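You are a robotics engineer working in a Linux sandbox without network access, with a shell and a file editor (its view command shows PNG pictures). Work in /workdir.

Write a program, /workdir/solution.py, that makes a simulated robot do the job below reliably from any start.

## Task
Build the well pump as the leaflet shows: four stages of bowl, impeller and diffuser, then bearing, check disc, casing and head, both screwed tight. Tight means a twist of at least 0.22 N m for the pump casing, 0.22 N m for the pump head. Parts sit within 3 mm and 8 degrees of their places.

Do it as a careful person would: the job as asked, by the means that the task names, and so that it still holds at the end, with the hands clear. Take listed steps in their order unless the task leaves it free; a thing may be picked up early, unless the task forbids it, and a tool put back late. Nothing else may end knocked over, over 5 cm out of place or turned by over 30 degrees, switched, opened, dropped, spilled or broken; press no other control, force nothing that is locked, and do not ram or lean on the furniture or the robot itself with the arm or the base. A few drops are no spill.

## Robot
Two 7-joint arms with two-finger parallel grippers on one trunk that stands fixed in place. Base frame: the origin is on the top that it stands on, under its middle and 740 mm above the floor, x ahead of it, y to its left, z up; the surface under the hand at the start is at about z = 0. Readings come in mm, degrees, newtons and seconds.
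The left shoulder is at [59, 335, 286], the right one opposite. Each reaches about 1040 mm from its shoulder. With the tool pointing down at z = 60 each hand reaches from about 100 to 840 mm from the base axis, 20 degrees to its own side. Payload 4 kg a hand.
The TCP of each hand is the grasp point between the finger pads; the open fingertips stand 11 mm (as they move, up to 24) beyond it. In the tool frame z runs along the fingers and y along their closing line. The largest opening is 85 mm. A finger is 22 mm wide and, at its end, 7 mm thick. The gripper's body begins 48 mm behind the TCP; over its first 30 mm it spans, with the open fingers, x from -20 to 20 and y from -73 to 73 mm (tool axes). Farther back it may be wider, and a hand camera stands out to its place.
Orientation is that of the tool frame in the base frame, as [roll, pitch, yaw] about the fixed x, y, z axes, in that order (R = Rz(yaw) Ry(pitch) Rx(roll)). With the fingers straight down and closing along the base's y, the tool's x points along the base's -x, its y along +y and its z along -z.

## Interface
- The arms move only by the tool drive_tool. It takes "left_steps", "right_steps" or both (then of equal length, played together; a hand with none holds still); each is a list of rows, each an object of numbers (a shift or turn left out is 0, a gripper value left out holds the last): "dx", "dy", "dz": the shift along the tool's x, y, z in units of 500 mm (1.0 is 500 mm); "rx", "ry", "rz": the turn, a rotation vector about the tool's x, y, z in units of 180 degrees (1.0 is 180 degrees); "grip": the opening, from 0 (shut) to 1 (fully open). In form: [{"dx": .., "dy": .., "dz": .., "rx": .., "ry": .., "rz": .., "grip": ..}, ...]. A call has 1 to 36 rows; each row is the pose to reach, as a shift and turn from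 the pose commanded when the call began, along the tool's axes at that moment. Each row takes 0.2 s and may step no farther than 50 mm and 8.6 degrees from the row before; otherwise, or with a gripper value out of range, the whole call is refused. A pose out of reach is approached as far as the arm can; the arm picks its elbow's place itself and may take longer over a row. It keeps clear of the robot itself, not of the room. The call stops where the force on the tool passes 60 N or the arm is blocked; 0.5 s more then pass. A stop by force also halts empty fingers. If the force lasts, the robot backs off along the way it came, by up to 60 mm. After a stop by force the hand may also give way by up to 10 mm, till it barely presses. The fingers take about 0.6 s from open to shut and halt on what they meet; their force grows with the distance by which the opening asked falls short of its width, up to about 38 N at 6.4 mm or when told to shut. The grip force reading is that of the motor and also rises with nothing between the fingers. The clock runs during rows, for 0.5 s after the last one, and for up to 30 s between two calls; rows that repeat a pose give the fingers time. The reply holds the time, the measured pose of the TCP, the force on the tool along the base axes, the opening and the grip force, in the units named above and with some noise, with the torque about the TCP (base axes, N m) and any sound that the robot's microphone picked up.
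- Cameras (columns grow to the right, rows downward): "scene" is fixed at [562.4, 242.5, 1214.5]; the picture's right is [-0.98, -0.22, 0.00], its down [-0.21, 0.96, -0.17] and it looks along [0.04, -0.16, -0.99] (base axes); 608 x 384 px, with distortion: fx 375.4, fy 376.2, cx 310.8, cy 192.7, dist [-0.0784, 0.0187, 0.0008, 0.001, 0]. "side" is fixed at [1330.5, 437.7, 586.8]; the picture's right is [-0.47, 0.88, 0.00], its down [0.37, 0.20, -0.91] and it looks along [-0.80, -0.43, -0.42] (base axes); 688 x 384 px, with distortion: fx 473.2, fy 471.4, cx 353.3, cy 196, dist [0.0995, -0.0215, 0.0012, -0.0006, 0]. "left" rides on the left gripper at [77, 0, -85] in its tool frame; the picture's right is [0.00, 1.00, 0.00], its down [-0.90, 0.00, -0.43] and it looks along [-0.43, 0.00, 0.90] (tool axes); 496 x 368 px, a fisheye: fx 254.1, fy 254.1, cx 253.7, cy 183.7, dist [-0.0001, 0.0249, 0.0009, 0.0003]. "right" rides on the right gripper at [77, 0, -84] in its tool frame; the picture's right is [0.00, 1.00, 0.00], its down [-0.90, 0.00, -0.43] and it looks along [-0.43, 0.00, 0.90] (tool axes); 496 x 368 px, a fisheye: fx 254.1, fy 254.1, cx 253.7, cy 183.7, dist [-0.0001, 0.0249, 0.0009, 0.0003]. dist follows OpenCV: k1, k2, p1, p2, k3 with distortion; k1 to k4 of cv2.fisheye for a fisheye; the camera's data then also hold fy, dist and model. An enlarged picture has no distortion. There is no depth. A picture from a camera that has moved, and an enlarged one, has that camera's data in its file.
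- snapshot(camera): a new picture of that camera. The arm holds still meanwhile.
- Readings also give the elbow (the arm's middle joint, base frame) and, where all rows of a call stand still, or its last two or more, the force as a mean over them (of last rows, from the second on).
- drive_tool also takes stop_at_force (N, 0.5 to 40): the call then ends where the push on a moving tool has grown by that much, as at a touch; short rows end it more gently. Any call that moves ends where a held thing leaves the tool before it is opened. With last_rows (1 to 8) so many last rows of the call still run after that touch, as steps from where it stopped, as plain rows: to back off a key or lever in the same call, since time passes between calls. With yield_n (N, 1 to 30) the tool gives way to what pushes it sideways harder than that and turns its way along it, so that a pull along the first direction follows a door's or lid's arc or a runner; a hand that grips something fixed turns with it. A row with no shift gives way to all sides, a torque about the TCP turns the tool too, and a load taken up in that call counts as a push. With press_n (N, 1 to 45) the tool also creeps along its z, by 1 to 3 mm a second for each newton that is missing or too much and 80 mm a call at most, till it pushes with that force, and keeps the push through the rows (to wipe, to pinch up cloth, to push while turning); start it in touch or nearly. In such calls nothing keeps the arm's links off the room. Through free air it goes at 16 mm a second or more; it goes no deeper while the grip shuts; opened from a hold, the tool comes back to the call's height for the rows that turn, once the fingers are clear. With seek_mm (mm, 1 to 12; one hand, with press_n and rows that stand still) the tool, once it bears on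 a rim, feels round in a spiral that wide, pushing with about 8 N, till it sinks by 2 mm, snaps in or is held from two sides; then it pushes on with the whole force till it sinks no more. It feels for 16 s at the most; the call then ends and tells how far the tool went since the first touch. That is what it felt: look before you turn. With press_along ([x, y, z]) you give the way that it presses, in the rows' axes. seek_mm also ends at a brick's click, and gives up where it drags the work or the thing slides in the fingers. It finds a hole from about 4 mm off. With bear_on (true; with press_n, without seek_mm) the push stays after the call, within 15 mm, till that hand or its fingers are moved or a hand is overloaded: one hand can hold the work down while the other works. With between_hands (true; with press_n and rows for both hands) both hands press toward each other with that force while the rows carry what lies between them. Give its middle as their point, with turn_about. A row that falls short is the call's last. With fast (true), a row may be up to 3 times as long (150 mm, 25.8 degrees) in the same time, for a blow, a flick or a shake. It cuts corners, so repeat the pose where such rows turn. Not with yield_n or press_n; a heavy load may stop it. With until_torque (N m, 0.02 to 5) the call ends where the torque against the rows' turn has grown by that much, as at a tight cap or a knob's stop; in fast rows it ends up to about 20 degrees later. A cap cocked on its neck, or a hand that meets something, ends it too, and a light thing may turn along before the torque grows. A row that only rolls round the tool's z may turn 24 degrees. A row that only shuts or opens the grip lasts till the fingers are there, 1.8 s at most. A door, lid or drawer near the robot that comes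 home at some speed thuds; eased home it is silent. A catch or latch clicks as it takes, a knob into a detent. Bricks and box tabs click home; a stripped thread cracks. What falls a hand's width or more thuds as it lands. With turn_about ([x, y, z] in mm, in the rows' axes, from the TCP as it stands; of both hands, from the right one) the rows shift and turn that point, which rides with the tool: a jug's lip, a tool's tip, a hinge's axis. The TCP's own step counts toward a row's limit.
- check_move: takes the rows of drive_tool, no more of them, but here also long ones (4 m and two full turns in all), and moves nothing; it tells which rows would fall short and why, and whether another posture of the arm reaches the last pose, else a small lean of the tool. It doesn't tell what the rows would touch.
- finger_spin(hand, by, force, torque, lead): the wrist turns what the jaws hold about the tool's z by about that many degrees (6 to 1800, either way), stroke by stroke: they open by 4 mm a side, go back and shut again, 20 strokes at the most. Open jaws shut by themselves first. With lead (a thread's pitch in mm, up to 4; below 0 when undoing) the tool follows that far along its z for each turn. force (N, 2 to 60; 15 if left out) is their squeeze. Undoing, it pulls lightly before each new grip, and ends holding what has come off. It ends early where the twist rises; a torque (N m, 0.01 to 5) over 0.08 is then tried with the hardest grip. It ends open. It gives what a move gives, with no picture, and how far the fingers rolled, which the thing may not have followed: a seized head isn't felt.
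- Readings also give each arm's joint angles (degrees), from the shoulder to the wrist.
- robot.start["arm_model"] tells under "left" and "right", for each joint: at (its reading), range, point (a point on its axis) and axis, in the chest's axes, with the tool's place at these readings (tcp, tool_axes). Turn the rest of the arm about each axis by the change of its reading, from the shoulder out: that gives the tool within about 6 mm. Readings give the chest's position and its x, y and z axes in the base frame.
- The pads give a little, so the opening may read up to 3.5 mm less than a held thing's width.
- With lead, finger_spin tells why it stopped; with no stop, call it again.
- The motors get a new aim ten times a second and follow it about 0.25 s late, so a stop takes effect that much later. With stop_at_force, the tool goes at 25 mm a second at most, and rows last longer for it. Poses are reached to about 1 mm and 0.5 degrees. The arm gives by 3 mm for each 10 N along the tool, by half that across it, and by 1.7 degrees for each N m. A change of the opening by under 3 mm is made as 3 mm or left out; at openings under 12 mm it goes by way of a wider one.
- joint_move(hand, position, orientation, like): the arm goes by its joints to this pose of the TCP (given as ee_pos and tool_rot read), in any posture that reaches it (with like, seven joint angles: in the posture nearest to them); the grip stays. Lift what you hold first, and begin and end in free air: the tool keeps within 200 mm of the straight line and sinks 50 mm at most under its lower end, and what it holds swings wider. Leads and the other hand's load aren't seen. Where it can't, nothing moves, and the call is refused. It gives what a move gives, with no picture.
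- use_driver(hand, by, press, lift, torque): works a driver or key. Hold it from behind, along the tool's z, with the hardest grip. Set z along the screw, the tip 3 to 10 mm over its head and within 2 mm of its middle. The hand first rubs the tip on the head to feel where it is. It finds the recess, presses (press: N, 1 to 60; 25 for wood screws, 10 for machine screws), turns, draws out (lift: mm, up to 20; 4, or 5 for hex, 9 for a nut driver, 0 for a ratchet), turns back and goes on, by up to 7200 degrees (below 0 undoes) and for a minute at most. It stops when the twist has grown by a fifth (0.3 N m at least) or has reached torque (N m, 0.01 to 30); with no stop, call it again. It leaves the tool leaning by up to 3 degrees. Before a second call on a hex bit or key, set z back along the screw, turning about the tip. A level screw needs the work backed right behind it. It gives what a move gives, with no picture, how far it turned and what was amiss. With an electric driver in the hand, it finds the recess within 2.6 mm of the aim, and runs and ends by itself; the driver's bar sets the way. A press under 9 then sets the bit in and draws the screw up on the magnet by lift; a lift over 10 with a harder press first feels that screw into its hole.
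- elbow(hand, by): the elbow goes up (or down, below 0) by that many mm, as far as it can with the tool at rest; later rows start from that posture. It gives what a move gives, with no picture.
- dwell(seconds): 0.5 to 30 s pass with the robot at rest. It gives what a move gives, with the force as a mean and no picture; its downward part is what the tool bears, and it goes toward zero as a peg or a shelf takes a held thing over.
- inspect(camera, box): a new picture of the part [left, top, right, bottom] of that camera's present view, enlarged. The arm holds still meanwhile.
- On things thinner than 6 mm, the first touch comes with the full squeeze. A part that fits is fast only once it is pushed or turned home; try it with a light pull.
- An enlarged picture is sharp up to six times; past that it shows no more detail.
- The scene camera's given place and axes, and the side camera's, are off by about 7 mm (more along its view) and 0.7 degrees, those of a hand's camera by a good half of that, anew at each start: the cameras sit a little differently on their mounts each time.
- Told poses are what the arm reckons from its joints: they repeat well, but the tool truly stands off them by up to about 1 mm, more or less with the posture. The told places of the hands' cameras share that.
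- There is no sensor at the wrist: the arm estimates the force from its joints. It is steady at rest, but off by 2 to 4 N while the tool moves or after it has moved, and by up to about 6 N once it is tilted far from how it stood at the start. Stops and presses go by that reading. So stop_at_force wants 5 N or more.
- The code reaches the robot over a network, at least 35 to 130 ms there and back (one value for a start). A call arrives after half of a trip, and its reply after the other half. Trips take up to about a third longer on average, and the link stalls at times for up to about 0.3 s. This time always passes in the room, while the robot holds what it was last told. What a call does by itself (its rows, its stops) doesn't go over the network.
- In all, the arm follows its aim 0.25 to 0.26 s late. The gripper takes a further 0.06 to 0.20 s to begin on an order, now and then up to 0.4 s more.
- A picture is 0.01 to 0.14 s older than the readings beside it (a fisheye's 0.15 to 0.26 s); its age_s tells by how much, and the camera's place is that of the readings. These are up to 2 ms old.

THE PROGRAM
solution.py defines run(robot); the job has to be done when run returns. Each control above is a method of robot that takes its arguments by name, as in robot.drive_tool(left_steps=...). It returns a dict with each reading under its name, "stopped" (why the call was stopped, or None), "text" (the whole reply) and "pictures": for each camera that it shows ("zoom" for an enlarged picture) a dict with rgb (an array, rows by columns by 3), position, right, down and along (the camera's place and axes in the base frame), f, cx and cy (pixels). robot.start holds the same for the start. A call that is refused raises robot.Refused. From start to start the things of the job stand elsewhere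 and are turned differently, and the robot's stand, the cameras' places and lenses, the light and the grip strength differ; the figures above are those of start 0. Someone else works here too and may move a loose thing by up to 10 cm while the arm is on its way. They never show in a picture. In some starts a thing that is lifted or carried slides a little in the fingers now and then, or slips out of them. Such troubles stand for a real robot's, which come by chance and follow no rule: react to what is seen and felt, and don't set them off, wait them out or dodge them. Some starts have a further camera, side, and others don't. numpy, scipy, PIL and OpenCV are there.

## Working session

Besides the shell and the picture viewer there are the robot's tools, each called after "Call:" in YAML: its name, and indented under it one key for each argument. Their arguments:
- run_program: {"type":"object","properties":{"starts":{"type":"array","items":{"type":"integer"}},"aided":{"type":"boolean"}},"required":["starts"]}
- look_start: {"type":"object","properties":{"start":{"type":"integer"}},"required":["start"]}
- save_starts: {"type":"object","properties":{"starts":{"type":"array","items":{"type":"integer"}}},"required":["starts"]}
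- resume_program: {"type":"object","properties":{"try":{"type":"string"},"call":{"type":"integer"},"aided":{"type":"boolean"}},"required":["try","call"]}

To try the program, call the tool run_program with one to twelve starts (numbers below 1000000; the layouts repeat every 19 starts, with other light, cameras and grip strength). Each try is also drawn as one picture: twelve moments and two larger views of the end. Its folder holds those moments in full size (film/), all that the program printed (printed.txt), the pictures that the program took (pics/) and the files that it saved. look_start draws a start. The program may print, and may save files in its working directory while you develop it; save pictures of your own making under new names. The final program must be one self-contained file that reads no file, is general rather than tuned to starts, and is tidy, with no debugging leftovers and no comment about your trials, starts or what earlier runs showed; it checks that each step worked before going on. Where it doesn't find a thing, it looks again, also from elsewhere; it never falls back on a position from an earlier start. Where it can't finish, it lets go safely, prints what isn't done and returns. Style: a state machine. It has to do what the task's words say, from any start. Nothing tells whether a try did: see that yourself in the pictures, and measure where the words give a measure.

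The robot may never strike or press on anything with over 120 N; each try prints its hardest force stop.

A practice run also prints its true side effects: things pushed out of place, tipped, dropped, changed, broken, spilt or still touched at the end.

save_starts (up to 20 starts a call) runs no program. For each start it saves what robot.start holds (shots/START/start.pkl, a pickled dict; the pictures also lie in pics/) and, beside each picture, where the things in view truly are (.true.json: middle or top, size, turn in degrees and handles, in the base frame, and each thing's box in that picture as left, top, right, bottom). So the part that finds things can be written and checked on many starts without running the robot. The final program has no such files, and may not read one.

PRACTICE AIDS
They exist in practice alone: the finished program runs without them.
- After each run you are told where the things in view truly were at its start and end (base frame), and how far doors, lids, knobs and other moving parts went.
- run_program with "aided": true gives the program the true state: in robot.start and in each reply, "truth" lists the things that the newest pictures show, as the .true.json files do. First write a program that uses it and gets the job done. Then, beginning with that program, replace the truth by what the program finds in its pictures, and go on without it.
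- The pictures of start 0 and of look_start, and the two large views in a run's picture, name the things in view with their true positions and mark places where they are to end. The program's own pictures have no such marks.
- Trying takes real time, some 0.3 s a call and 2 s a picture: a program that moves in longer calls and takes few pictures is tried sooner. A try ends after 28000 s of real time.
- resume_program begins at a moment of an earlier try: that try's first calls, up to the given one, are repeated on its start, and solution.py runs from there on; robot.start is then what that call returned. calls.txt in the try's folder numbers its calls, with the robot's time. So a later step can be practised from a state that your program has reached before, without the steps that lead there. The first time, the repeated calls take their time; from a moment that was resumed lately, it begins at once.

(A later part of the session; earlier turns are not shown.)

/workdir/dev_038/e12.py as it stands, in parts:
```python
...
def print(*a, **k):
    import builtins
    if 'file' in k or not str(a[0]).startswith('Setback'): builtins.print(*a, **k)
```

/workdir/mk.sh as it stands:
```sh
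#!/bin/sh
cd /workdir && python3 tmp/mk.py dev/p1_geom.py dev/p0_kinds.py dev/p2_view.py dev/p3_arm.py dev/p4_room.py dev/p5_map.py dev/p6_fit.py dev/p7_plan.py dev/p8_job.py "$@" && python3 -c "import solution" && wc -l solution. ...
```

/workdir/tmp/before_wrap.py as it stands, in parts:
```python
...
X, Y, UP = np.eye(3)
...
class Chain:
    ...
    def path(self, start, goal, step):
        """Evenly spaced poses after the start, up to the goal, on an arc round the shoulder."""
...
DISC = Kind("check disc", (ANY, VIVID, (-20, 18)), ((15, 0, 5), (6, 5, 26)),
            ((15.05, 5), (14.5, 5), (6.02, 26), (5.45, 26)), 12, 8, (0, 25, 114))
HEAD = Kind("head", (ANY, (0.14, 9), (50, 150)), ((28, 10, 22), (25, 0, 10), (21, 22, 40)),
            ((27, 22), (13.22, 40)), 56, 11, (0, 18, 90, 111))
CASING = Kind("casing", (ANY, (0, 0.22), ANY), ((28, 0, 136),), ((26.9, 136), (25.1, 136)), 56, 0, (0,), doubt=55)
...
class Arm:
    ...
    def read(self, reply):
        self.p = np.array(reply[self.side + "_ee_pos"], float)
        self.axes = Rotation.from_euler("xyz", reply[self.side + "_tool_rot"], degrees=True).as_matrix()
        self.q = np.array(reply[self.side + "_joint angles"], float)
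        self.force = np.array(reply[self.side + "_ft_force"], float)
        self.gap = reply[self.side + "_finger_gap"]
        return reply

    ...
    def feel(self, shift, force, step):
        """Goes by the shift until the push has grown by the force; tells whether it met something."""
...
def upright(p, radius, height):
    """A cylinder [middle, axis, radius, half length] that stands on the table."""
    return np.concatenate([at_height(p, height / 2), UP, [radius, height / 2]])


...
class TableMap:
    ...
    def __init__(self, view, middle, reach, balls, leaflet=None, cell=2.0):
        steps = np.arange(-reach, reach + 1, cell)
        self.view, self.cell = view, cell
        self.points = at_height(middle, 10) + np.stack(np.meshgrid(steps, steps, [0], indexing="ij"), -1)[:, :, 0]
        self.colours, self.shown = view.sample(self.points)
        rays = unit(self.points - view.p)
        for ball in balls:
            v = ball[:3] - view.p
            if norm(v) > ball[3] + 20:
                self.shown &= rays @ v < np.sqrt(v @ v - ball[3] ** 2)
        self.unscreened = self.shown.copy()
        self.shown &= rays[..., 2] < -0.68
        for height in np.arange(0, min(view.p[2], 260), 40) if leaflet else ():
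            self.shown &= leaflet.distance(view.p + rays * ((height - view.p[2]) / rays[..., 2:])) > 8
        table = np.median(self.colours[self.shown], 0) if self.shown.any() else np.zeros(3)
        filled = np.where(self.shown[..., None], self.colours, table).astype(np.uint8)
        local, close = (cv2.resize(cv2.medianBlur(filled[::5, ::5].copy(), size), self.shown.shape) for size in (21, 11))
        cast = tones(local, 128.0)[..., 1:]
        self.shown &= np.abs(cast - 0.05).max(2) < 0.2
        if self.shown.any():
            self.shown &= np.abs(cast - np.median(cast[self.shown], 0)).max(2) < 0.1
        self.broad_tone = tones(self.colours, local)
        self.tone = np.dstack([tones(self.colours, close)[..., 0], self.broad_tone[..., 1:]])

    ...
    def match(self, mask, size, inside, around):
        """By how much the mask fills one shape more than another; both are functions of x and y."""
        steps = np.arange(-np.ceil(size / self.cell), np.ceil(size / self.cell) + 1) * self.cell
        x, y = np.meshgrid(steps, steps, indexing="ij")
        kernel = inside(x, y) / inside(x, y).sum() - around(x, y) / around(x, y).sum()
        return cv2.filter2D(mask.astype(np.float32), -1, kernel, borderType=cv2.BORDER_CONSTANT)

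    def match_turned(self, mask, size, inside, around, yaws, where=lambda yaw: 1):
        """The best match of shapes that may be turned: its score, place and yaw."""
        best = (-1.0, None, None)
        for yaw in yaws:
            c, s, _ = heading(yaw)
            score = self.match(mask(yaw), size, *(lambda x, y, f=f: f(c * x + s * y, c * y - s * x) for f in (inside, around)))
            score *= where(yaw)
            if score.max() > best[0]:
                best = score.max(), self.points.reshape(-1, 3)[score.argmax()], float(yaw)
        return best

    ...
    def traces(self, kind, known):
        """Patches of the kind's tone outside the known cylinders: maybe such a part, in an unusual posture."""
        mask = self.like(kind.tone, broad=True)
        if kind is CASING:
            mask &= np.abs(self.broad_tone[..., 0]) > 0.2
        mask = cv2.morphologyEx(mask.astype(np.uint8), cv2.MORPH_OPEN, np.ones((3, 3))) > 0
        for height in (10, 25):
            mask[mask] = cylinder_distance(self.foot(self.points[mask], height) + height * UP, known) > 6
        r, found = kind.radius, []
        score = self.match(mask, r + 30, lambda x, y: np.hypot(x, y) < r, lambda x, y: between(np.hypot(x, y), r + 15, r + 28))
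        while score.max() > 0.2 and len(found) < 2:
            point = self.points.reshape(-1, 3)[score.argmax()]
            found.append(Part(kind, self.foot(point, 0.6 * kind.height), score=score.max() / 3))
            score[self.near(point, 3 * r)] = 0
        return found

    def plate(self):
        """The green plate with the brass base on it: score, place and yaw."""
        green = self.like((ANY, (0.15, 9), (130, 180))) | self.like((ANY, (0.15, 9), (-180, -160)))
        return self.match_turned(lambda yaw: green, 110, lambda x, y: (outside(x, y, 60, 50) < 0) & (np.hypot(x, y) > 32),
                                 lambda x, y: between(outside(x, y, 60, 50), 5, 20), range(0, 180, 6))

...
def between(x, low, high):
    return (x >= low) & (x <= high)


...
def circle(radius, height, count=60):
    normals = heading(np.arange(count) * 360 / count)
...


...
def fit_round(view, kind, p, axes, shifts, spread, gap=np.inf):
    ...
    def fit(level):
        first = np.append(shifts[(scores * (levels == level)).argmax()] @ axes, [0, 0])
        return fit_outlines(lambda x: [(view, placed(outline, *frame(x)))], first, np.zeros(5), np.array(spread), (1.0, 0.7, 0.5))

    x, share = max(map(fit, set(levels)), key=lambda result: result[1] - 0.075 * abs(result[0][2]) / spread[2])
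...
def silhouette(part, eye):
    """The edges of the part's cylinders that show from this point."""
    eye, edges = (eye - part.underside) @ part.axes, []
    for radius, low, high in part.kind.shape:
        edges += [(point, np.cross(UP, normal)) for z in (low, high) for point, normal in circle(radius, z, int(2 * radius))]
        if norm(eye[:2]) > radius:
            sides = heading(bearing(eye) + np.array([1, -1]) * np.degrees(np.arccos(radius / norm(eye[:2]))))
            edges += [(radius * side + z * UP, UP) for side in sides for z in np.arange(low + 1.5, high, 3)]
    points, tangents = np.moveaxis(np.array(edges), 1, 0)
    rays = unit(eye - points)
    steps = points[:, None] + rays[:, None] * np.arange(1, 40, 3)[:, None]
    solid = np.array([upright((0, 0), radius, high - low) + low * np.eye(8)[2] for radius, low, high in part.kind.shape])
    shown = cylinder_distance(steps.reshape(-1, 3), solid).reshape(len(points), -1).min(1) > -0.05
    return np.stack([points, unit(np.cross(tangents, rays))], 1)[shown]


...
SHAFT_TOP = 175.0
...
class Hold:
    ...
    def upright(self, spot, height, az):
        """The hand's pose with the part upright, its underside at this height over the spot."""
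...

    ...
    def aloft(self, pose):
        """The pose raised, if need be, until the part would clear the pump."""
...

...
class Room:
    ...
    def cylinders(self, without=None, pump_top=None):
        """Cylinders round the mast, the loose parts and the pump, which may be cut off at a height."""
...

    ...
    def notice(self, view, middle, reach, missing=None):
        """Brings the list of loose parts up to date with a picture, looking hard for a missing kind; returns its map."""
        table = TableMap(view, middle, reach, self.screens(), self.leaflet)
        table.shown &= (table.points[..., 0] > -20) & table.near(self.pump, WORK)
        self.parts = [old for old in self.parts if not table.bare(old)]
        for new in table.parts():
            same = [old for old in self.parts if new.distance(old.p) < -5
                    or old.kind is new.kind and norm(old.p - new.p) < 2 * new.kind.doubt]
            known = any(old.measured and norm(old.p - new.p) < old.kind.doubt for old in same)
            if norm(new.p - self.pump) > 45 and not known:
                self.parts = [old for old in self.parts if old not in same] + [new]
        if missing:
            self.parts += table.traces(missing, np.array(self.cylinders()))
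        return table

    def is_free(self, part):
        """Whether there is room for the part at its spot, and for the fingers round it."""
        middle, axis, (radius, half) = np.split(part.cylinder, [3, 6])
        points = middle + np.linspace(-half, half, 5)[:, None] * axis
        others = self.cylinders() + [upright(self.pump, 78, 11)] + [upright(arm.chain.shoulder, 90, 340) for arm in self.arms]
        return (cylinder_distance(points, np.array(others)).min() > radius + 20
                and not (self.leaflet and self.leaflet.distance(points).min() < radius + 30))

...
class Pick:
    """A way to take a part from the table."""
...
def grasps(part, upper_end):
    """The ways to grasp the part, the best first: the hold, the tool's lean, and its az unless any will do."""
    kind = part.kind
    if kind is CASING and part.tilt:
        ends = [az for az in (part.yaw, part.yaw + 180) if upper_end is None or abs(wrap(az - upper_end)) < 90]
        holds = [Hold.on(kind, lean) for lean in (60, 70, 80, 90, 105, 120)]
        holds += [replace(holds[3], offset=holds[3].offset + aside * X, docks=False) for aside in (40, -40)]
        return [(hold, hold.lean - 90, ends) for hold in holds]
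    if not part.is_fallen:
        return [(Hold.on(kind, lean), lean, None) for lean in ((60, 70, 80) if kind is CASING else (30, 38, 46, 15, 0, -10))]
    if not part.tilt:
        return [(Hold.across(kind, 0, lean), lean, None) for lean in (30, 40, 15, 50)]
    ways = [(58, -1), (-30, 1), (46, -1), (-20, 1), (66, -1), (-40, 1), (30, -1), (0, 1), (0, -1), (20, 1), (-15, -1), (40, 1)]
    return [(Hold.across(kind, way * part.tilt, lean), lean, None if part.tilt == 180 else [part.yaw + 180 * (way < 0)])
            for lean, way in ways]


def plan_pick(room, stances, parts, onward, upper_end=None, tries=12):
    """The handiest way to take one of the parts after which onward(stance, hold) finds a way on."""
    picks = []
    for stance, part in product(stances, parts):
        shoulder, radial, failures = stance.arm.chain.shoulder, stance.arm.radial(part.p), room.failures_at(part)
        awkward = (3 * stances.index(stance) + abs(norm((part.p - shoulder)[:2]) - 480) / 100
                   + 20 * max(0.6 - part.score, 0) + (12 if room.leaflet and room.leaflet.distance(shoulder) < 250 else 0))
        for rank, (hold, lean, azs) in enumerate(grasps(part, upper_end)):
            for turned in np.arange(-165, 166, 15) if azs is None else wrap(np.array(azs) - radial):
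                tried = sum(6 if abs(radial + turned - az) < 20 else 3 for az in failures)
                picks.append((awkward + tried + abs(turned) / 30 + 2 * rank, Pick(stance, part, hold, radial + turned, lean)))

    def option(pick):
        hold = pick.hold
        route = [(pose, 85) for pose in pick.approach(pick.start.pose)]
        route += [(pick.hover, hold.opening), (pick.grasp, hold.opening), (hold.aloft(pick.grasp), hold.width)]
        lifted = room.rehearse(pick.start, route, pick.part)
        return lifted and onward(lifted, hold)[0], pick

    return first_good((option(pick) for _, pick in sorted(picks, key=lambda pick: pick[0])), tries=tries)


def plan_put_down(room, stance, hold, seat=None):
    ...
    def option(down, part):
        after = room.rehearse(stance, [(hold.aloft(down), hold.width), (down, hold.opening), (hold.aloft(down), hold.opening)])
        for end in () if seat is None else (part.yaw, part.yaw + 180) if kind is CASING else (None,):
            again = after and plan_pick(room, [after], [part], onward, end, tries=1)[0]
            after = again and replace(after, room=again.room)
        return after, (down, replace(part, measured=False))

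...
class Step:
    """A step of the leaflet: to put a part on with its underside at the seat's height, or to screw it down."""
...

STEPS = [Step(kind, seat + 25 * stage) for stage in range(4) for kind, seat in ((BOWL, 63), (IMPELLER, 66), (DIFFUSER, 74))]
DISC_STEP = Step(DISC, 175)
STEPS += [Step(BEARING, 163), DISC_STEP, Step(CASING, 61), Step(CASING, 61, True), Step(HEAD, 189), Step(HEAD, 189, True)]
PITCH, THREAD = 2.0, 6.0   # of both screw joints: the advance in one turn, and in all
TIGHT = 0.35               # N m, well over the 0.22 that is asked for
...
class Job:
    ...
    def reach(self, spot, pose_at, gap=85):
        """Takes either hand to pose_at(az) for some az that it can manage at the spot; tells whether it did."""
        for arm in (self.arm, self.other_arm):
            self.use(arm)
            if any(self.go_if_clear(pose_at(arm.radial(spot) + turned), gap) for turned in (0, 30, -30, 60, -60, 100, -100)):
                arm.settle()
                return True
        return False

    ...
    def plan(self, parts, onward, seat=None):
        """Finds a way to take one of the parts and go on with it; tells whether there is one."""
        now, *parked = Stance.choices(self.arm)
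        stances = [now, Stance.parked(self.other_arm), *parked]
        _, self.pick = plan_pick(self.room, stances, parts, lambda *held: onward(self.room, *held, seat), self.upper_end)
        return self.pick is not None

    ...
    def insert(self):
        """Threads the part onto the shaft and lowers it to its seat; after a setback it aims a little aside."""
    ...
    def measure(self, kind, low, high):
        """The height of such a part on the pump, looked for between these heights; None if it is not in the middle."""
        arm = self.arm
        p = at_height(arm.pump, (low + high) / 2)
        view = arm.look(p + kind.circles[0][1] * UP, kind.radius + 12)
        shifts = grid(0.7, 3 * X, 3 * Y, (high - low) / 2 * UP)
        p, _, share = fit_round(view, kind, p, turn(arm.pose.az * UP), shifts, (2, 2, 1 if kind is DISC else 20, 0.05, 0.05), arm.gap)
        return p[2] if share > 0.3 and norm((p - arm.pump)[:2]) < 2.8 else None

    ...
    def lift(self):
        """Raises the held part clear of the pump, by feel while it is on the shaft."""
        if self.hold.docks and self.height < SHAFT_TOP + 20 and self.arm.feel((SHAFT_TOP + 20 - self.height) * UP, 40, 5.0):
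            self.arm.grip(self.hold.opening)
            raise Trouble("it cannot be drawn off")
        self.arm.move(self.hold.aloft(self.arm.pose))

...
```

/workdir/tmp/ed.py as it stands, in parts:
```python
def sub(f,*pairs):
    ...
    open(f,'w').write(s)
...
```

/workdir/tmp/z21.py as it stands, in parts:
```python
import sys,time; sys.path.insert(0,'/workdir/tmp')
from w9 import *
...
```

```bash
cd /workdir && cat > tmp/e_2.py <<'E'
import sys; sys.path.insert(0,'/workdir/tmp')
from ed import *
sub('p5_map.py',
'self.shown.shape) for size in (21, 11))','self.shown.shape)\n                        for size in (21, 11))',
'''            score = self.match(mask(yaw), size, *(lambda x, y, f=f: f(c * x + s * y, c * y - s * x) for f in (inside, around)))
            score *= where(yaw)
''','''            shapes = (lambda x, y, f=f: f(c * x + s * y, c * y - s * x) for f in (inside, around))
            score = self.match(mask(yaw), size, *shapes)
            score *= where(yaw)
''',
'np.hypot(x, y) < r, lambda x, y: between(np.hypot(x, y), r + 15, r + 28))','np.hypot(x, y) < r,\n                           lambda x, y: between(np.hypot(x, y), r + 15, r + 28))',
'green, 110, lambda x, y: (outside','green, 110,\n                                 lambda x, y: (outside')
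sub('p6_fit.py',
'first, np.zeros(5), np.array(spread), (1.0, 0.7, 0.5))','first, np.zeros(5),\n                            np.array(spread), (1.0, 0.7, 0.5))',
'for z in (low, high) for point, normal in circle(radius, z, int(2 * radius))]','for z in (low, high)\n                  for point, normal in circle(radius, z, int(2 * radius))]',
'+ low * np.eye(8)[2] for radius','+ low * np.eye(8)[2]\n                      for radius')
sub('p7_plan.py',
'Brings the list of loose parts up to date with a picture, looking hard for a missing kind; returns its map.','Updates the list of loose parts from a picture, looking hard for a missing kind; returns its map.',
'others = self.cylinders() + [upright(self.pump, 78, 11)] + [upright(arm.chain.shoulder, 90, 340) for arm in self.arms]',
'others = (self.cylinders() + [upright(self.pump, 78, 11)]\n                  + [upright(arm.chain.shoulder, 90, 340) for arm in self.arms])',
'lean, None) for lean in ((60, 70, 80) if','lean, None)\n                for lean in ((60, 70, 80) if',
'(-40, 1), (30, -1), (0, 1)','(-40, 1),\n            (30, -1), (0, 1)',
'part.score, 0) + (12 if','part.score, 0)\n                   + (12 if',
'2 * rank, Pick(stance','2 * rank,\n                              Pick(stance',
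'(down, hold.opening), (hold.aloft(down), hold.opening)])','(down, hold.opening),\n                                       (hold.aloft(down), hold.opening)])')
sub('p8_job.py',
'for stage in range(4) for kind, seat in','for stage in range(4)\n         for kind, seat in',
'DISC_STEP, Step(CASING, 61), Step(CASING, 61, True), Step(HEAD, 189)','DISC_STEP, Step(CASING, 61), Step(CASING, 61, True),\n          Step(HEAD, 189)',
'turned), gap) for turned in (0, 30','turned), gap)\n                   for turned in (0, 30',
'*held, seat), self.upper_end)','*held, seat),\n                                 self.upper_end)',
'shifts, (2, 2, 1 if kind is DISC else 20, 0.05, 0.05), arm.gap)','shifts,\n                                (2, 2, 1 if kind is DISC else 20, 0.05, 0.05), arm.gap)',
'if self.hold.docks and self.height < SHAFT_TOP + 20 and self.arm.feel((SHAFT_TOP + 20 - self.height) * UP, 40, 5.0):',
'if (self.hold.docks and self.height < SHAFT_TOP + 20\n                and self.arm.feel((SHAFT_TOP + 20 - self.height) * UP, 40, 5.0)):')
E
python3 tmp/e_2.py && sed -i '1{/^$/d}' dev/p4_room.py && sed -i '1{/^$/d}' dev/p4_room.py && sed -i '1{/^$/d}' dev/p4_room.py && ./mk.sh && awk 'length>120{print NR": "$0}' solution.py; python3 - <<'E'
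import ast,difflib,re
a,b=(ast.unparse(ast.parse(open(f).read())).split('\n') for f in ('/workdir/tmp/before_wrap.py','/workdir/solution.py'))
print('\n'.join(l[:170] for l in difflib.unified_diff(a,b,n=0,lineterm='')))
print(len(re.findall(r'\n{4,}',open('/workdir/solution.py').read())))
E
python3 tmp/z21.py; md5sum solution.py; tail -5 solution.py
```

```text
1777 solution.py
--- 
+++ 
@@ -492 +492,2 @@
-            score = self.match(mask(yaw), size, *(lambda x, y, f=f: f(c * x + s * y, c * y - s * x) for f in (inside, around)))
+            shapes = (lambda x, y, f=f: f(c * x + s * y, c * y - s * x) for f in (inside, around))
+            score = self.match(mask(yaw), size, *shapes)
@@ -917 +918 @@
-        """Brings the list of loose parts up to date with a picture, looking hard for a missing kind; returns its map."""
+        """Updates the list of loose parts from a picture, looking hard for a missing kind; returns its map."""
0
(654, -31) ['choose'] bowl 46
  examine casing [672. -33.   0.]
(672, -33) ['choose', 'look_closer', 'choose'] bowl 38
  examine casing [665. -60.   0.]
(665, -60) ['choose', 'look_closer', 'choose'] bowl 38
(690, -120) ['choose'] bowl -10
da5cea584bae813d1c5bea41c4afb4ad  solution.py
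        print("Not done: " + "; ".join(map(str, self.steps)) + ".")


def run(robot):
    Job(robot).run()
```

```bash
cd /workdir && md5sum solution.py && ls runs | sed 's/.*start//' | sort -n | uniq | tr '\n' ' '
```

```text
da5cea584bae813d1c5bea41c4afb4ad  solution.py
0 1 2 3 4 5 6 7 8 9 10 11 12 13 14 15 16 17 18 20 21 22 23 24 25 26 27 28 29 30 32 38 41 50 52 53 54 55 56 95 96 98 100 102 107 108 109 110 111 112 113 121 122 123 124 125 126 127 128 129 130 131 132 
```

Call:
run_program:
  starts: [133,134,135,136,137,138,139,140,141,142,143,144]

```text
start 133: the program ran to its end; ended at 906 s after 528 calls; force stops 0; side effects: none; picture: runs/041_start133/film.png
truly, at the start (base frame, mm): pump bowl middle [521.0, 182.0, 7.0], turned -170.0 degrees; pump impeller middle [334.0, 186.0, 12.0], turned -36.0 degrees; pump diffuser middle [714.0, -23.0, 7.0], turned -82.0 degrees; pump bowl middle [632.0, 184.0, 7.0], turned -127.0 degrees; pump impeller middle [113.0, -33.0, 12.0], turned 24.0 degrees; pump diffuser middle [453.0, -207.0, 7.0], turned -106.0 degrees; pump bowl middle [351.0, -31.0, 7.0], turned -29.0 degrees; pump impeller middle [438.0, -97.0, 12.0], turned -120.0 degrees; pump diffuser middle [358.0, -155.0, 7.0], turned -94.0 degrees; pump bowl middle [828.0, -63.0, 7.0], turned -130.0 degrees; pump impeller middle [559.0, 95.0, 12.0], turned 5.0 degrees; pump diffuser middle [712.0, -133.0, 7.0], turned 78.0 degrees; top bearing middle [208.0, -49.0, 9.0], turned -133.0 degrees; check disc middle [401.0, 112.0, 13.0], turned 121.0 degrees; pump casing middle [544.0, -113.0, 28.0], turned -10.0 degrees; pump head middle [117.0, -197.0, 20.0], turned -75.0 degrees
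truly, at the end (base frame, mm): pump bowl middle [485.0, 5.0, 70.0], turned 170.0 degrees; pump impeller middle [485.0, 5.0, 153.0], turned -121.0 degrees; pump diffuser middle [486.0, 5.0, 131.0], turned -91.0 degrees; pump bowl middle [485.0, 5.0, 120.0], turned -150.0 degrees; pump impeller middle [485.0, 5.0, 103.0], turned 180.0 degrees; pump diffuser middle [485.0, 4.0, 106.0], turned -90.0 degrees; pump bowl middle [485.0, 5.0, 95.0], turned -16.0 degrees; pump impeller middle [485.0, 5.0, 128.0], turned -120.0 degrees; pump diffuser middle [486.0, 5.0, 81.0], turned -73.0 degrees; pump bowl middle [485.0, 5.0, 144.0], turned -140.0 degrees; pump impeller middle [485.0, 5.0, 78.0], turned 0.0 degrees; pump diffuser middle [485.0, 5.0, 156.0], turned 76.0 degrees; top bearing middle [486.0, 5.0, 171.0], turned -55.0 degrees; check disc middle [484.0, 5.0, 187.0], turned 55.0 degrees; pump casing middle [485.0, 5.0, 123.0], turned 160.0 degrees; pump head middle [485.0, 5.0, 203.0], turned -9.0 degrees
The pump is built and screwed tight.

start 134: the program ran to its end; ended at 1002 s after 551 calls; force stops 0; side effects: none; picture: runs/041_start134/film.png
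truly, at the start (base frame, mm): pump bowl middle [494.0, -169.0, 7.0], turned 105.0 degrees; pump impeller middle [218.0, -268.0, 12.0], turned -58.0 degrees; pump diffuser middle [426.0, 202.0, 7.0], turned 154.0 degrees; pump bowl middle [201.0, -56.0, 7.0], turned 81.0 degrees; pump impeller middle [349.0, -437.0, 12.0], turned 98.0 degrees; pump diffuser middle [469.0, 347.0, 7.0], turned -149.0 degrees; pump bowl middle [399.0, -151.0, 7.0], turned 66.0 degrees; pump impeller middle [258.0, -131.0, 12.0], turned -1.0 degrees; pump diffuser middle [350.0, 71.0, 7.0], turned 83.0 degrees; pump bowl middle [203.0, 369.0, 7.0], turned -89.0 degrees; pump impeller middle [235.0, -359.0, 12.0], turned 49.0 degrees; pump diffuser middle [297.0, 230.0, 7.0], turned 76.0 degrees; top bearing middle [228.0, -439.0, 9.0], turned -93.0 degrees; check disc middle [461.0, -43.0, 13.0], turned -116.0 degrees; pump casing middle [496.0, -292.0, 28.0], turned -1.0 degrees; pump head middle [419.0, -423.0, 20.0], turned -178.0 degrees
truly, at the end (base frame, mm): pump bowl middle [346.0, -65.0, 70.0], turned 99.0 degrees; pump impeller middle [345.0, -65.0, 103.0], turned -90.0 degrees; pump diffuser middle [345.0, -65.0, 106.0], turned 144.0 degrees; pump bowl middle [345.0, -65.0, 95.0], turned 144.0 degrees; pump impeller middle [345.0, -65.0, 128.0], turned -151.0 degrees; pump diffuser middle [345.0, -65.0, 81.0], turned -160.0 degrees; pump bowl middle [345.0, -65.0, 120.0], turned 61.0 degrees; pump impeller middle [345.0, -65.0, 78.0], turned -28.0 degrees; pump diffuser middle [345.0, -65.0, 131.0], turned 34.0 degrees; pump bowl middle [345.0, -64.0, 144.0], turned 72.0 degrees; pump impeller middle [345.0, -65.0, 153.0], turned 29.0 degrees; pump diffuser middle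 [345.0, -64.0, 156.0], turned 156.0 degrees; top bearing middle [345.0, -64.0, 171.0], turned 104.0 degrees; check disc middle [346.0, -64.0, 187.0], turned -154.0 degrees; pump casing middle [345.0, -65.0, 123.0], turned -55.0 degrees; pump head middle [345.0, -65.0, 203.0], turned -60.0 degrees
The pump is built and screwed tight.

start 135: the program ran to its end; ended at 997 s after 563 calls; force stops 0; side effects: none; picture: runs/041_start135/film.png
truly, at the start (base frame, mm): pump bowl middle [263.0, 43.0, 7.0], turned 79.0 degrees; pump impeller middle [414.0, -19.0, 12.0], turned 85.0 degrees; pump diffuser middle [188.0, 377.0, 7.0], turned -47.0 degrees; pump bowl middle [379.0, 55.0, 7.0], turned -25.0 degrees; pump impeller middle [270.0, -349.0, 12.0], turned 74.0 degrees; pump diffuser middle [286.0, 224.0, 7.0], turned -5.0 degrees; pump bowl middle [154.0, -134.0, 7.0], turned 103.0 degrees; pump impeller middle [240.0, -173.0, 12.0], turned 34.0 degrees; pump diffuser middle [400.0, -140.0, 7.0], turned -101.0 degrees; pump bowl middle [135.0, 175.0, 7.0], turned 87.0 degrees; pump impeller middle [379.0, -261.0, 12.0], turned 126.0 degrees; pump diffuser middle [452.0, 230.0, 7.0], turned -148.0 degrees; top bearing middle [95.0, -237.0, 9.0], turned 82.0 degrees; check disc middle [454.0, -378.0, 13.0], turned -81.0 degrees; pump casing middle [562.0, -201.0, 28.0], turned 131.0 degrees; pump head middle [372.0, -477.0, 20.0], turned 176.0 degrees
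truly, at the end (base frame, mm): pump bowl middle [295.0, -65.0, 144.0], turned -28.0 degrees; pump impeller middle [295.0, -65.0, 78.0], turned 90.0 degrees; pump diffuser middle [295.0, -65.0, 156.0], turned -53.0 degrees; pump bowl middle [295.0, -65.0, 95.0], turned -103.0 degrees; pump impeller middle [295.0, -65.0, 153.0], turned 90.0 degrees; pump diffuser middle [295.0, -65.0, 131.0], turned 21.0 degrees; pump impeller middle [295.0, -65.0, 103.0], turned 30.0 degrees; pump diffuser middle [295.0, -65.0, 106.0], turned -91.0 degrees; pump bowl middle [295.0, -65.0, 120.0], turned 100.0 degrees; pump impeller middle [295.0, -65.0, 128.0], turned 150.0 degrees; pump diffuser middle [295.0, -65.0, 81.0], turned -148.0 degrees; check disc middle [295.0, -65.0, 187.0], turned -102.0 degrees; pump casing middle [295.0, -65.0, 123.0], turned -63.0 degrees; pump head middle [295.0, -65.0, 203.0], turned 177.0 degrees
The pump is built and screwed tight.

start 136: the program ran to its end; ended at 954 s after 579 calls; force stops 0; side effects: none; picture: runs/041_start136/film.png
truly, at the start (base frame, mm): pump bowl middle [227.0, -49.0, 7.0], turned 127.0 degrees; pump impeller middle [530.0, 36.0, 12.0], turned -19.0 degrees; pump diffuser middle [525.0, 161.0, 7.0], turned 118.0 degrees; pump bowl middle [222.0, 47.0, 7.0], turned 174.0 degrees; pump impeller middle [356.0, 141.0, 12.0], turned 101.0 degrees; pump diffuser middle [389.0, 260.0, 7.0], turned -163.0 degrees; pump bowl middle [252.0, 141.0, 7.0], turned -157.0 degrees; pump impeller middle [420.0, -26.0, 12.0], turned 74.0 degrees; pump diffuser middle [441.0, 408.0, 7.0], turned 16.0 degrees; pump bowl middle [220.0, 431.0, 7.0], turned -99.0 degrees; pump impeller middle [396.0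, -211.0, 12.0], turned 116.0 degrees; pump diffuser middle [510.0, 285.0, 7.0], turned 70.0 degrees; top bearing middle [289.0, -320.0, 9.0], turned -135.0 degrees; check disc middle [467.0, 65.0, 13.0], turned 139.0 degrees; pump casing middle [633.0, -207.0, 28.0], turned 158.0 degrees; pump head middle [294.0, -209.0, 20.0], turned -151.0 degrees
truly, at the end (base frame, mm): pump bowl middle [345.0, 35.0, 70.0], turned 138.0 degrees; pump impeller middle [345.0, 35.0, 78.0], turned -89.0 degrees; pump diffuser middle [345.0, 35.0, 81.0], turned 147.0 degrees; pump bowl middle [345.0, 35.0, 120.0], turned 115.0 degrees; pump impeller middle [345.0, 35.0, 153.0], turned 90.0 degrees; pump diffuser middle [345.0, 35.0, 106.0], turned -173.0 degrees; pump bowl middle [345.0, 35.0, 95.0], turned -173.0 degrees; pump impeller middle [345.0, 35.0, 103.0], turned 88.0 degrees; pump diffuser middle [345.0, 35.0, 156.0], turned -8.0 degrees; pump bowl middle [345.0, 35.0, 144.0], turned -38.0 degrees; pump impeller middle [345.0, 35.0, 128.0], turned -150.0 degrees; pump diffuser middle [345.0, 36.0, 131.0], turned 68.0 degrees; top bearing middle [345.0, 36.0, 171.0], turned 21.0 degrees; check disc middle [345.0, 36.0, 187.0], turned 133.0 degrees; pump casing middle [345.0, 35.0, 123.0], turned -67.0 degrees; pump head middle [345.0, 35.0, 203.0], turned -152.0 degrees
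Setback in the step to put on the impeller (grasp): the fingers shut to 0 mm
The pump is built and screwed tight.

start 137: the program ran to its end; ended at 898 s after 510 calls; force stops 0; side effects: none; picture: runs/041_start137/film.png
truly, at the start (base frame, mm): pump bowl middle [396.0, -144.0, 7.0], turned 175.0 degrees; pump impeller middle [316.0, -161.0, 12.0], turned 120.0 degrees; pump diffuser middle [329.0, 139.0, 7.0], turned 68.0 degrees; pump bowl middle [422.0, -31.0, 7.0], turned 141.0 degrees; pump impeller middle [558.0, -180.0, 12.0], turned 20.0 degrees; pump diffuser middle [441.0, 268.0, 7.0], turned -53.0 degrees; pump bowl middle [247.0, 119.0, 7.0], turned 72.0 degrees; pump impeller middle [164.0, 58.0, 12.0], turned -73.0 degrees; pump diffuser middle [189.0, 239.0, 7.0], turned -62.0 degrees; pump bowl middle [221.0, 427.0, 7.0], turned 112.0 degrees; pump impeller middle [368.0, 50.0, 12.0], turned 56.0 degrees; pump diffuser middle [460.0, 68.0, 7.0], turned -128.0 degrees; top bearing middle [138.0, -238.0, 9.0], turned 145.0 degrees; check disc middle [287.0, -272.0, 13.0], turned -126.0 degrees; pump casing middle [174.0, -72.0, 28.0], turned -128.0 degrees; pump head middle [307.0, -413.0, 20.0], turned 159.0 degrees
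truly, at the end (base frame, mm): pump bowl middle [295.0, -15.0, 120.0], turned -167.0 degrees; pump impeller middle [295.0, -15.0, 78.0], turned 91.0 degrees; pump diffuser middle [295.0, -15.0, 106.0], turned 103.0 degrees; pump bowl middle [295.0, -15.0, 70.0], turned 169.0 degrees; pump impeller middle [295.0, -15.0, 103.0], turned 90.0 degrees; pump diffuser middle [295.0, -15.0, 156.0], turned -43.0 degrees; pump bowl middle [295.0, -15.0, 95.0], turned 19.0 degrees; pump impeller middle [295.0, -15.0, 128.0], turned -91.0 degrees; pump diffuser middle [295.0, -15.0, 131.0], turned -48.0 degrees; pump bowl middle [295.0, -15.0, 144.0], turned 162.0 degrees; pump impeller middle [295.0, -15.0, 153.0], turned 91.0 degrees; pump diffuser middle [295.0, -15.0, 81.0], turned -95.0 degrees; top bearing middle [295.0, -16.0, 171.0], turned 140.0 degrees; check disc middle [295.0, -16.0, 187.0], turned -152.0 degrees; pump casing middle [295.0, -15.0, 123.0], turned 49.0 degrees; pump head middle [295.0, -15.0, 203.0], turned -36.0 degrees
The pump is built and screwed tight.

start 138: the program ran to its end; ended at 1025 s after 572 calls; force stops 0; side effects: none; picture: runs/041_start138/film.png
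truly, at the start (base frame, mm): pump bowl middle [369.0, 58.0, 7.0], turned -134.0 degrees; pump impeller middle [576.0, -439.0, 12.0], turned 66.0 degrees; pump diffuser middle [112.0, -42.0, 7.0], turned 145.0 degrees; pump bowl middle [482.0, 230.0, 7.0], turned -66.0 degrees; pump impeller middle [379.0, -176.0, 12.0], turned 38.0 degrees; pump diffuser middle [237.0, -42.0, 7.0], turned 57.0 degrees; pump bowl middle [408.0, 402.0, 7.0], turned 103.0 degrees; pump impeller middle [302.0, -327.0, 12.0], turned -67.0 degrees; pump diffuser middle [233.0, 168.0, 7.0], turned -157.0 degrees; pump bowl middle [347.0, 289.0, 7.0], turned -156.0 degrees; pump impeller middle [251.0, -140.0, 12.0], turned 15.0 degrees; pump diffuser middle [484.0, 65.0, 7.0], turned 88.0 degrees; top bearing middle [642.0, -302.0, 9.0], turned -16.0 degrees; check disc middle [482.0, -86.0, 13.0], turned -34.0 degrees; pump casing middle [566.0, -193.0, 28.0], turned -159.0 degrees; pump head middle [177.0, -329.0, 20.0], turned -150.0 degrees
truly, at the end (base frame, mm): pump bowl middle [345.0, -65.0, 95.0], turned 154.0 degrees; pump impeller middle [345.0, -65.0, 128.0], turned 150.0 degrees; pump diffuser middle [345.0, -65.0, 156.0], turned 44.0 degrees; pump bowl middle [345.0, -65.0, 70.0], turned -77.0 degrees; pump impeller middle [345.0, -65.0, 103.0], turned 30.0 degrees; pump impeller middle [345.0, -65.0, 153.0], turned 148.0 degrees; pump diffuser middle [345.0, -65.0, 131.0], turned -144.0 degrees; pump bowl middle [345.0, -65.0, 144.0], turned 103.0 degrees; pump impeller middle [345.0, -65.0, 78.0], turned 90.0 degrees; pump diffuser middle [345.0, -65.0, 81.0], turned 51.0 degrees; top bearing middle [345.0, -65.0, 171.0], turned 45.0 degrees; check disc middle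 [345.0, -65.0, 187.0], turned -30.0 degrees; pump casing middle [345.0, -65.0, 123.0], turned 23.0 degrees; pump head middle [345.0, -65.0, 203.0], turned 143.0 degrees
The pump is built and screwed tight.

start 139: the program ran to its end; ended at 985 s after 568 calls; force stops 0; side effects: none; picture: runs/041_start139/film.png
truly, at the start (base frame, mm): pump bowl middle [315.0, -71.0, 7.0], turned 93.0 degrees; pump impeller middle [470.0, -103.0, 12.0], turned 153.0 degrees; pump diffuser middle [409.0, 263.0, 7.0], turned -37.0 degrees; pump bowl middle [226.0, 64.0, 7.0], turned 62.0 degrees; pump impeller middle [335.0, -302.0, 12.0], turned 20.0 degrees; pump diffuser middle [315.0, 161.0, 7.0], turned 94.0 degrees; pump bowl middle [60.0, 120.0, 7.0], turned -4.0 degrees; pump impeller middle [505.0, 50.0, 12.0], turned -97.0 degrees; pump diffuser middle [219.0, 387.0, 7.0], turned -2.0 degrees; pump bowl middle [482.0, 361.0, 7.0], turned -126.0 degrees; pump impeller middle [399.0, -96.0, 12.0], turned 70.0 degrees; pump diffuser middle [551.0, 180.0, 7.0], turned 31.0 degrees; top bearing middle [231.0, -192.0, 9.0], turned -152.0 degrees; check disc middle [137.0, -222.0, 13.0], turned 143.0 degrees; pump casing middle [557.0, -162.0, 28.0], turned -128.0 degrees; pump head middle [489.0, -308.0, 20.0], turned 157.0 degrees
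truly, at the end (base frame, mm): pump bowl middle [345.0, 35.0, 70.0], turned 144.0 degrees; pump impeller middle [345.0, 35.0, 128.0], turned -150.0 degrees; pump diffuser middle [345.0, 35.0, 106.0], turned -90.0 degrees; pump bowl middle [346.0, 35.0, 120.0], turned 57.0 degrees; pump impeller middle [345.0, 35.0, 153.0], turned -31.0 degrees; pump diffuser middle [345.0, 35.0, 131.0], turned 84.0 degrees; pump bowl middle [345.0, 35.0, 144.0], turned -134.0 degrees; pump impeller middle [345.0, 35.0, 78.0], turned -150.0 degrees; pump diffuser middle [345.0, 35.0, 156.0], turned 32.0 degrees; pump bowl middle [346.0, 35.0, 95.0], turned -105.0 degrees; pump impeller middle [345.0, 35.0, 103.0], turned 90.0 degrees; pump diffuser middle [346.0, 35.0, 81.0], turned 30.0 degrees; check disc middle [345.0, 36.0, 187.0], turned -166.0 degrees; pump casing middle [345.0, 35.0, 123.0], turned -58.0 degrees; pump head middle [345.0, 35.0, 203.0], turned 132.0 degrees
Setback in the step to put on the diffuser (carry): stopped in row 5 (left hand): the held thing left the tool; the commanded pose is now the measured one
The pump is built and screwed tight.

start 140: the program ran to its end; ended at 1470 s after 773 calls; force stops 0; side effects: none; picture: runs/041_start140/film.png
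truly, at the start (base frame, mm): pump bowl middle [449.0, -79.0, 7.0], turned -78.0 degrees; pump impeller middle [225.0, -121.0, 12.0], turned 109.0 degrees; pump diffuser middle [474.0, 170.0, 7.0], turned 123.0 degrees; pump bowl middle [452.0, -2.0, 7.0], turned 75.0 degrees; pump impeller middle [193.0, -32.0, 12.0], turned -173.0 degrees; pump diffuser middle [354.0, 339.0, 7.0], turned 22.0 degrees; pump bowl middle [490.0, 273.0, 7.0], turned -18.0 degrees; pump impeller middle [560.0, -307.0, 12.0], turned 72.0 degrees; pump diffuser middle [201.0, 347.0, 7.0], turned 147.0 degrees; pump bowl middle [250.0, 188.0, 7.0], turned 39.0 degrees; pump impeller middle [214.0, -442.0, 12.0], turned 43.0 degrees; pump diffuser middle [92.0, 123.0, 7.0], turned -1.0 degrees; top bearing middle [315.0, -177.0, 9.0], turned -99.0 degrees; check disc middle [370.0, -113.0, 13.0], turned 10.0 degrees; pump casing middle [472.0, -165.0, 28.0], turned 10.0 degrees; pump head middle [456.0, -272.0, 20.0], turned -135.0 degrees
truly, at the end (base frame, mm): pump bowl middle [295.0, -15.0, 95.0], turned -110.0 degrees; pump impeller middle [295.0, -15.0, 78.0], turned -90.0 degrees; pump diffuser middle [295.0, -15.0, 81.0], turned 98.0 degrees; pump bowl middle [295.0, -15.0, 70.0], turned 99.0 degrees; pump impeller middle [295.0, -15.0, 128.0], turned 152.0 degrees; pump diffuser middle [295.0, -14.0, 156.0], turned -28.0 degrees; pump bowl middle [295.0, -15.0, 144.0], turned -57.0 degrees; pump impeller middle [295.0, -15.0, 103.0], turned -150.0 degrees; pump diffuser middle [295.0, -14.0, 131.0], turned -180.0 degrees; pump bowl middle [295.0, -14.0, 120.0], turned 62.0 degrees; pump impeller middle [295.0, -15.0, 153.0], turned -149.0 degrees; pump diffuser middle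 [295.0, -14.0, 106.0], turned -28.0 degrees; top bearing middle [295.0, -14.0, 171.0], turned -91.0 degrees; check disc middle [294.0, -14.0, 187.0], turned 64.0 degrees; pump casing middle [295.0, -15.0, 123.0], turned -30.0 degrees; pump head middle [295.0, -15.0, 203.0], turned 3.0 degrees
Setback in the step to put on the diffuser (carry): stopped in row 9 (right hand): the held thing left the tool; the commanded pose is now the measured one
Setback in the step to put on the bowl (insert): the left hand fell short
Setback in the step to put on the impeller (carry): stopped in row 6 (right hand): the held thing left the tool; the commanded pose is now the measured one
Setback in the step to put on the diffuser (grasp): the fingers shut to 0 mm
The pump is built and screwed tight.

start 141: the program ran to its end; ended at 909 s after 517 calls; force stops 0; side effects: none; picture: runs/041_start141/film.png
truly, at the start (base frame, mm): pump bowl middle [223.0, 185.0, 7.0], turned 47.0 degrees; pump impeller middle [334.0, 139.0, 12.0], turned -147.0 degrees; pump diffuser middle [538.0, 206.0, 7.0], turned 24.0 degrees; pump bowl middle [187.0, 271.0, 7.0], turned -149.0 degrees; pump impeller middle [530.0, -241.0, 12.0], turned 160.0 degrees; pump diffuser middle [349.0, 216.0, 7.0], turned -109.0 degrees; pump bowl middle [401.0, 308.0, 7.0], turned 122.0 degrees; pump impeller middle [242.0, 89.0, 12.0], turned -49.0 degrees; pump diffuser middle [306.0, 436.0, 7.0], turned -10.0 degrees; pump bowl middle [430.0, 429.0, 7.0], turned 140.0 degrees; pump impeller middle [452.0, 89.0, 12.0], turned 27.0 degrees; pump diffuser middle [531.0, -17.0, 7.0], turned 91.0 degrees; top bearing middle [128.0, -203.0, 9.0], turned 118.0 degrees; check disc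 middle [463.0, -231.0, 13.0], turned 75.0 degrees; pump casing middle [642.0, -139.0, 28.0], turned -64.0 degrees; pump head middle [369.0, -127.0, 20.0], turned 67.0 degrees
truly, at the end (base frame, mm): pump bowl middle [345.0, 35.0, 95.0], turned 26.0 degrees; pump impeller middle [345.0, 35.0, 153.0], turned 90.0 degrees; pump diffuser middle [345.0, 35.0, 81.0], turned 18.0 degrees; pump bowl middle [345.0, 35.0, 144.0], turned -150.0 degrees; pump impeller middle [345.0, 35.0, 103.0], turned 150.0 degrees; pump diffuser middle [345.0, 35.0, 131.0], turned -120.0 degrees; pump bowl middle [345.0, 36.0, 120.0], turned 117.0 degrees; pump impeller middle [345.0, 35.0, 128.0], turned -30.0 degrees; pump diffuser middle [345.0, 35.0, 156.0], turned 30.0 degrees; pump bowl middle [345.0, 35.0, 70.0], turned 73.0 degrees; pump impeller middle [345.0, 35.0, 78.0], turned -89.0 degrees; pump diffuser middle [345.0, 35.0, 106.0], turned 89.0 degrees; top bearing middle [345.0, 35.0, 171.0], turned 170.0 degrees; check disc middle [345.0, 36.0, 187.0], turned 83.0 degrees; pump casing middle [345.0, 35.0, 123.0], turned 173.0 degrees; pump head middle [345.0, 35.0, 203.0], turned 147.0 degrees
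The pump is built and screwed tight.

start 142: the program ran to its end; ended at 1010 s after 572 calls; force stops 0; side effects: none; picture: runs/041_start142/film.png
truly, at the start (base frame, mm): pump bowl middle [193.0, 320.0, 7.0], turned 72.0 degrees; pump impeller middle [240.0, -61.0, 12.0], turned -99.0 degrees; pump diffuser middle [247.0, 108.0, 7.0], turned -148.0 degrees; pump bowl middle [151.0, 111.0, 7.0], turned -3.0 degrees; pump impeller middle [231.0, 25.0, 12.0], turned 1.0 degrees; pump diffuser middle [368.0, 280.0, 7.0], turned -21.0 degrees; pump bowl middle [414.0, 174.0, 7.0], turned 20.0 degrees; pump impeller middle [561.0, -12.0, 12.0], turned 19.0 degrees; pump diffuser middle [435.0, -29.0, 7.0], turned 164.0 degrees; pump bowl middle [480.0, 78.0, 7.0], turned 33.0 degrees; pump impeller middle [306.0, -101.0, 12.0], turned 166.0 degrees; pump diffuser middle [459.0, 277.0, 7.0], turned 169.0 degrees; top bearing middle [513.0, -387.0, 9.0], turned 43.0 degrees; check disc middle [209.0, -344.0, 13.0], turned -89.0 degrees; pump casing middle [643.0, -165.0, 28.0], turned 44.0 degrees; pump head middle [431.0, -123.0, 20.0], turned -158.0 degrees
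truly, at the end (base frame, mm): pump bowl middle [345.0, 36.0, 144.0], turned 125.0 degrees; pump impeller middle [345.0, 35.0, 153.0], turned -90.0 degrees; pump diffuser middle [345.0, 36.0, 106.0], turned -162.0 degrees; pump bowl middle [345.0, 35.0, 95.0], turned -43.0 degrees; pump impeller middle [345.0, 35.0, 128.0], turned -30.0 degrees; pump diffuser middle [345.0, 36.0, 156.0], turned 19.0 degrees; pump bowl middle [345.0, 35.0, 120.0], turned 18.0 degrees; pump impeller middle [345.0, 35.0, 103.0], turned 30.0 degrees; pump diffuser middle [345.0, 35.0, 131.0], turned 147.0 degrees; pump bowl middle [345.0, 35.0, 70.0], turned 58.0 degrees; pump impeller middle [345.0, 35.0, 78.0], turned -91.0 degrees; pump diffuser middle [345.0, 35.0, 81.0], turned 125.0 degrees; top bearing middle [345.0, 35.0, 171.0], turned 104.0 degrees; check disc middle [345.0, 36.0, 187.0], turned 119.0 degrees; pump casing middle [345.0, 35.0, 123.0], turned -39.0 degrees; pump head middle [345.0, 35.0, 203.0], turned -104.0 degrees
Setback in the step to put on the diffuser (grasp): the fingers shut to 0 mm
The pump is built and screwed tight.

start 143: the program ran to its end; ended at 925 s after 512 calls; force stops 0; side effects: none; picture: runs/041_start143/film.png
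truly, at the start (base frame, mm): pump bowl middle [406.0, 292.0, 7.0], turned 124.0 degrees; pump impeller middle [292.0, 151.0, 12.0], turned -126.0 degrees; pump diffuser middle [183.0, 132.0, 7.0], turned 162.0 degrees; pump bowl middle [494.0, 175.0, 7.0], turned -99.0 degrees; pump impeller middle [196.0, -365.0, 12.0], turned 131.0 degrees; pump diffuser middle [231.0, -86.0, 7.0], turned 78.0 degrees; pump bowl middle [475.0, -8.0, 7.0], turned 93.0 degrees; pump impeller middle [338.0, -122.0, 12.0], turned -100.0 degrees; pump diffuser middle [183.0, 264.0, 7.0], turned -111.0 degrees; pump bowl middle [316.0, 267.0, 7.0], turned -90.0 degrees; pump impeller middle [496.0, -177.0, 12.0], turned -154.0 degrees; pump diffuser middle [447.0, 98.0, 7.0], turned -69.0 degrees; top bearing middle [590.0, -185.0, 9.0], turned -142.0 degrees; check disc middle [308.0, -313.0, 13.0], turned 19.0 degrees; pump casing middle [412.0, -334.0, 28.0], turned -50.0 degrees; pump head middle [373.0, -462.0, 20.0], turned 33.0 degrees
truly, at the end (base frame, mm): pump bowl middle [345.0, -15.0, 120.0], turned 5.0 degrees; pump impeller middle [345.0, -15.0, 128.0], turned -90.0 degrees; pump diffuser middle [345.0, -15.0, 131.0], turned 140.0 degrees; pump bowl middle [345.0, -15.0, 70.0], turned -130.0 degrees; pump diffuser middle [345.0, -15.0, 81.0], turned 111.0 degrees; pump bowl middle [345.0, -15.0, 95.0], turned 82.0 degrees; pump impeller middle [345.0, -15.0, 78.0], turned -30.0 degrees; pump diffuser middle [345.0, -15.0, 156.0], turned -117.0 degrees; pump bowl middle [345.0, -15.0, 144.0], turned -38.0 degrees; pump impeller middle [345.0, -15.0, 103.0], turned 150.0 degrees; pump diffuser middle [345.0, -15.0, 106.0], turned -53.0 degrees; top bearing middle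 [345.0, -15.0, 171.0], turned -109.0 degrees; check disc middle [345.0, -14.0, 187.0], turned 46.0 degrees; pump casing middle [345.0, -15.0, 123.0], turned -71.0 degrees; pump head middle [345.0, -15.0, 203.0], turned -179.0 degrees
The pump is built and screwed tight.

start 144: the program ran to its end; ended at 916 s after 518 calls; force stops 0; side effects: none; picture: runs/041_start144/film.png
truly, at the start (base frame, mm): pump bowl middle [185.0, -97.0, 7.0], turned 10.0 degrees; pump impeller middle [361.0, -123.0, 12.0], turned -172.0 degrees; pump diffuser middle [75.0, 199.0, 7.0], turned 13.0 degrees; pump bowl middle [170.0, 73.0, 7.0], turned -24.0 degrees; pump impeller middle [395.0, -428.0, 12.0], turned 22.0 degrees; pump diffuser middle [293.0, 251.0, 7.0], turned 169.0 degrees; pump bowl middle [375.0, 30.0, 7.0], turned 110.0 degrees; pump impeller middle [278.0, -161.0, 12.0], turned -159.0 degrees; pump diffuser middle [415.0, 188.0, 7.0], turned 11.0 degrees; pump bowl middle [336.0, 153.0, 7.0], turned -160.0 degrees; pump impeller middle [110.0, -100.0, 12.0], turned -108.0 degrees; pump diffuser middle [467.0, 295.0, 7.0], turned -6.0 degrees; top bearing middle [220.0, -396.0, 9.0], turned -30.0 degrees; check disc middle [387.0, -55.0, 13.0], turned -53.0 degrees; pump casing middle [505.0, -321.0, 28.0], turned 30.0 degrees; pump head middle [451.0, -186.0, 20.0], turned 115.0 degrees
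truly, at the end (base frame, mm): pump bowl middle [295.0, -15.0, 70.0], turned 3.0 degrees; pump impeller middle [295.0, -15.0, 103.0], turned -151.0 degrees; pump diffuser middle [295.0, -15.0, 131.0], turned -9.0 degrees; pump bowl middle [295.0, -15.0, 120.0], turned -36.0 degrees; pump impeller middle [295.0, -15.0, 128.0], turned -152.0 degrees; pump diffuser middle [295.0, -15.0, 156.0], turned -176.0 degrees; pump bowl middle [295.0, -15.0, 144.0], turned 18.0 degrees; pump impeller middle [295.0, -15.0, 78.0], turned 151.0 degrees; pump diffuser middle [295.0, -15.0, 106.0], turned 47.0 degrees; pump bowl middle [295.0, -15.0, 95.0], turned -128.0 degrees; pump impeller middle [295.0, -15.0, 153.0], turned -151.0 degrees; pump diffuser middle [295.0, -15.0, 81.0], turned -60.0 degrees; top bearing middle [295.0, -15.0, 171.0], turned 137.0 degrees; check disc middle [296.0, -15.0, 187.0], turned -113.0 degrees; pump casing middle [295.0, -15.0, 123.0], turned -47.0 degrees; pump head middle [295.0, -15.0, 203.0], turned 158.0 degrees
The pump is built and screwed tight.
```

```bash
cd /workdir && md5sum solution.py && ls runs/041_start135 runs/041_start135/film && ls runs/041_start135/pics | wc -l && ls runs/041_start135/pics | tail -8 && tail -12 runs/041_start135/calls.txt
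```

```text
da5cea584bae813d1c5bea41c4afb4ad  solution.py
runs/041_start135:
calls.txt
film
film.png
pics
printed.txt
solution.py

runs/041_start135/film:
00_0s.png
01_42s.png
02_77s.png
03_105s.png
04_147s.png
05_211s.png
06_292s.png
07_404s.png
08_561s.png
09_659s.png
10_816s.png
11_997s.png
198
581_zoom.json
581_zoom.png
591_zoom.json
591_zoom.png
599_zoom.json
599_zoom.png
612_zoom.json
612_zoom.png
552 886.5 s drive_tool
553 887.3 s drive_tool
554 888.0 s drive_tool
555 888.8 s drive_tool
556 892.0 s drive_tool
557 955.2 s finger_spin
558 991.3 s finger_spin
559 992.3 s drive_tool
560 992.4 s inspect
561 993.7 s drive_tool
562 994.6 s drive_tool
563 997.0 s joint_move
```

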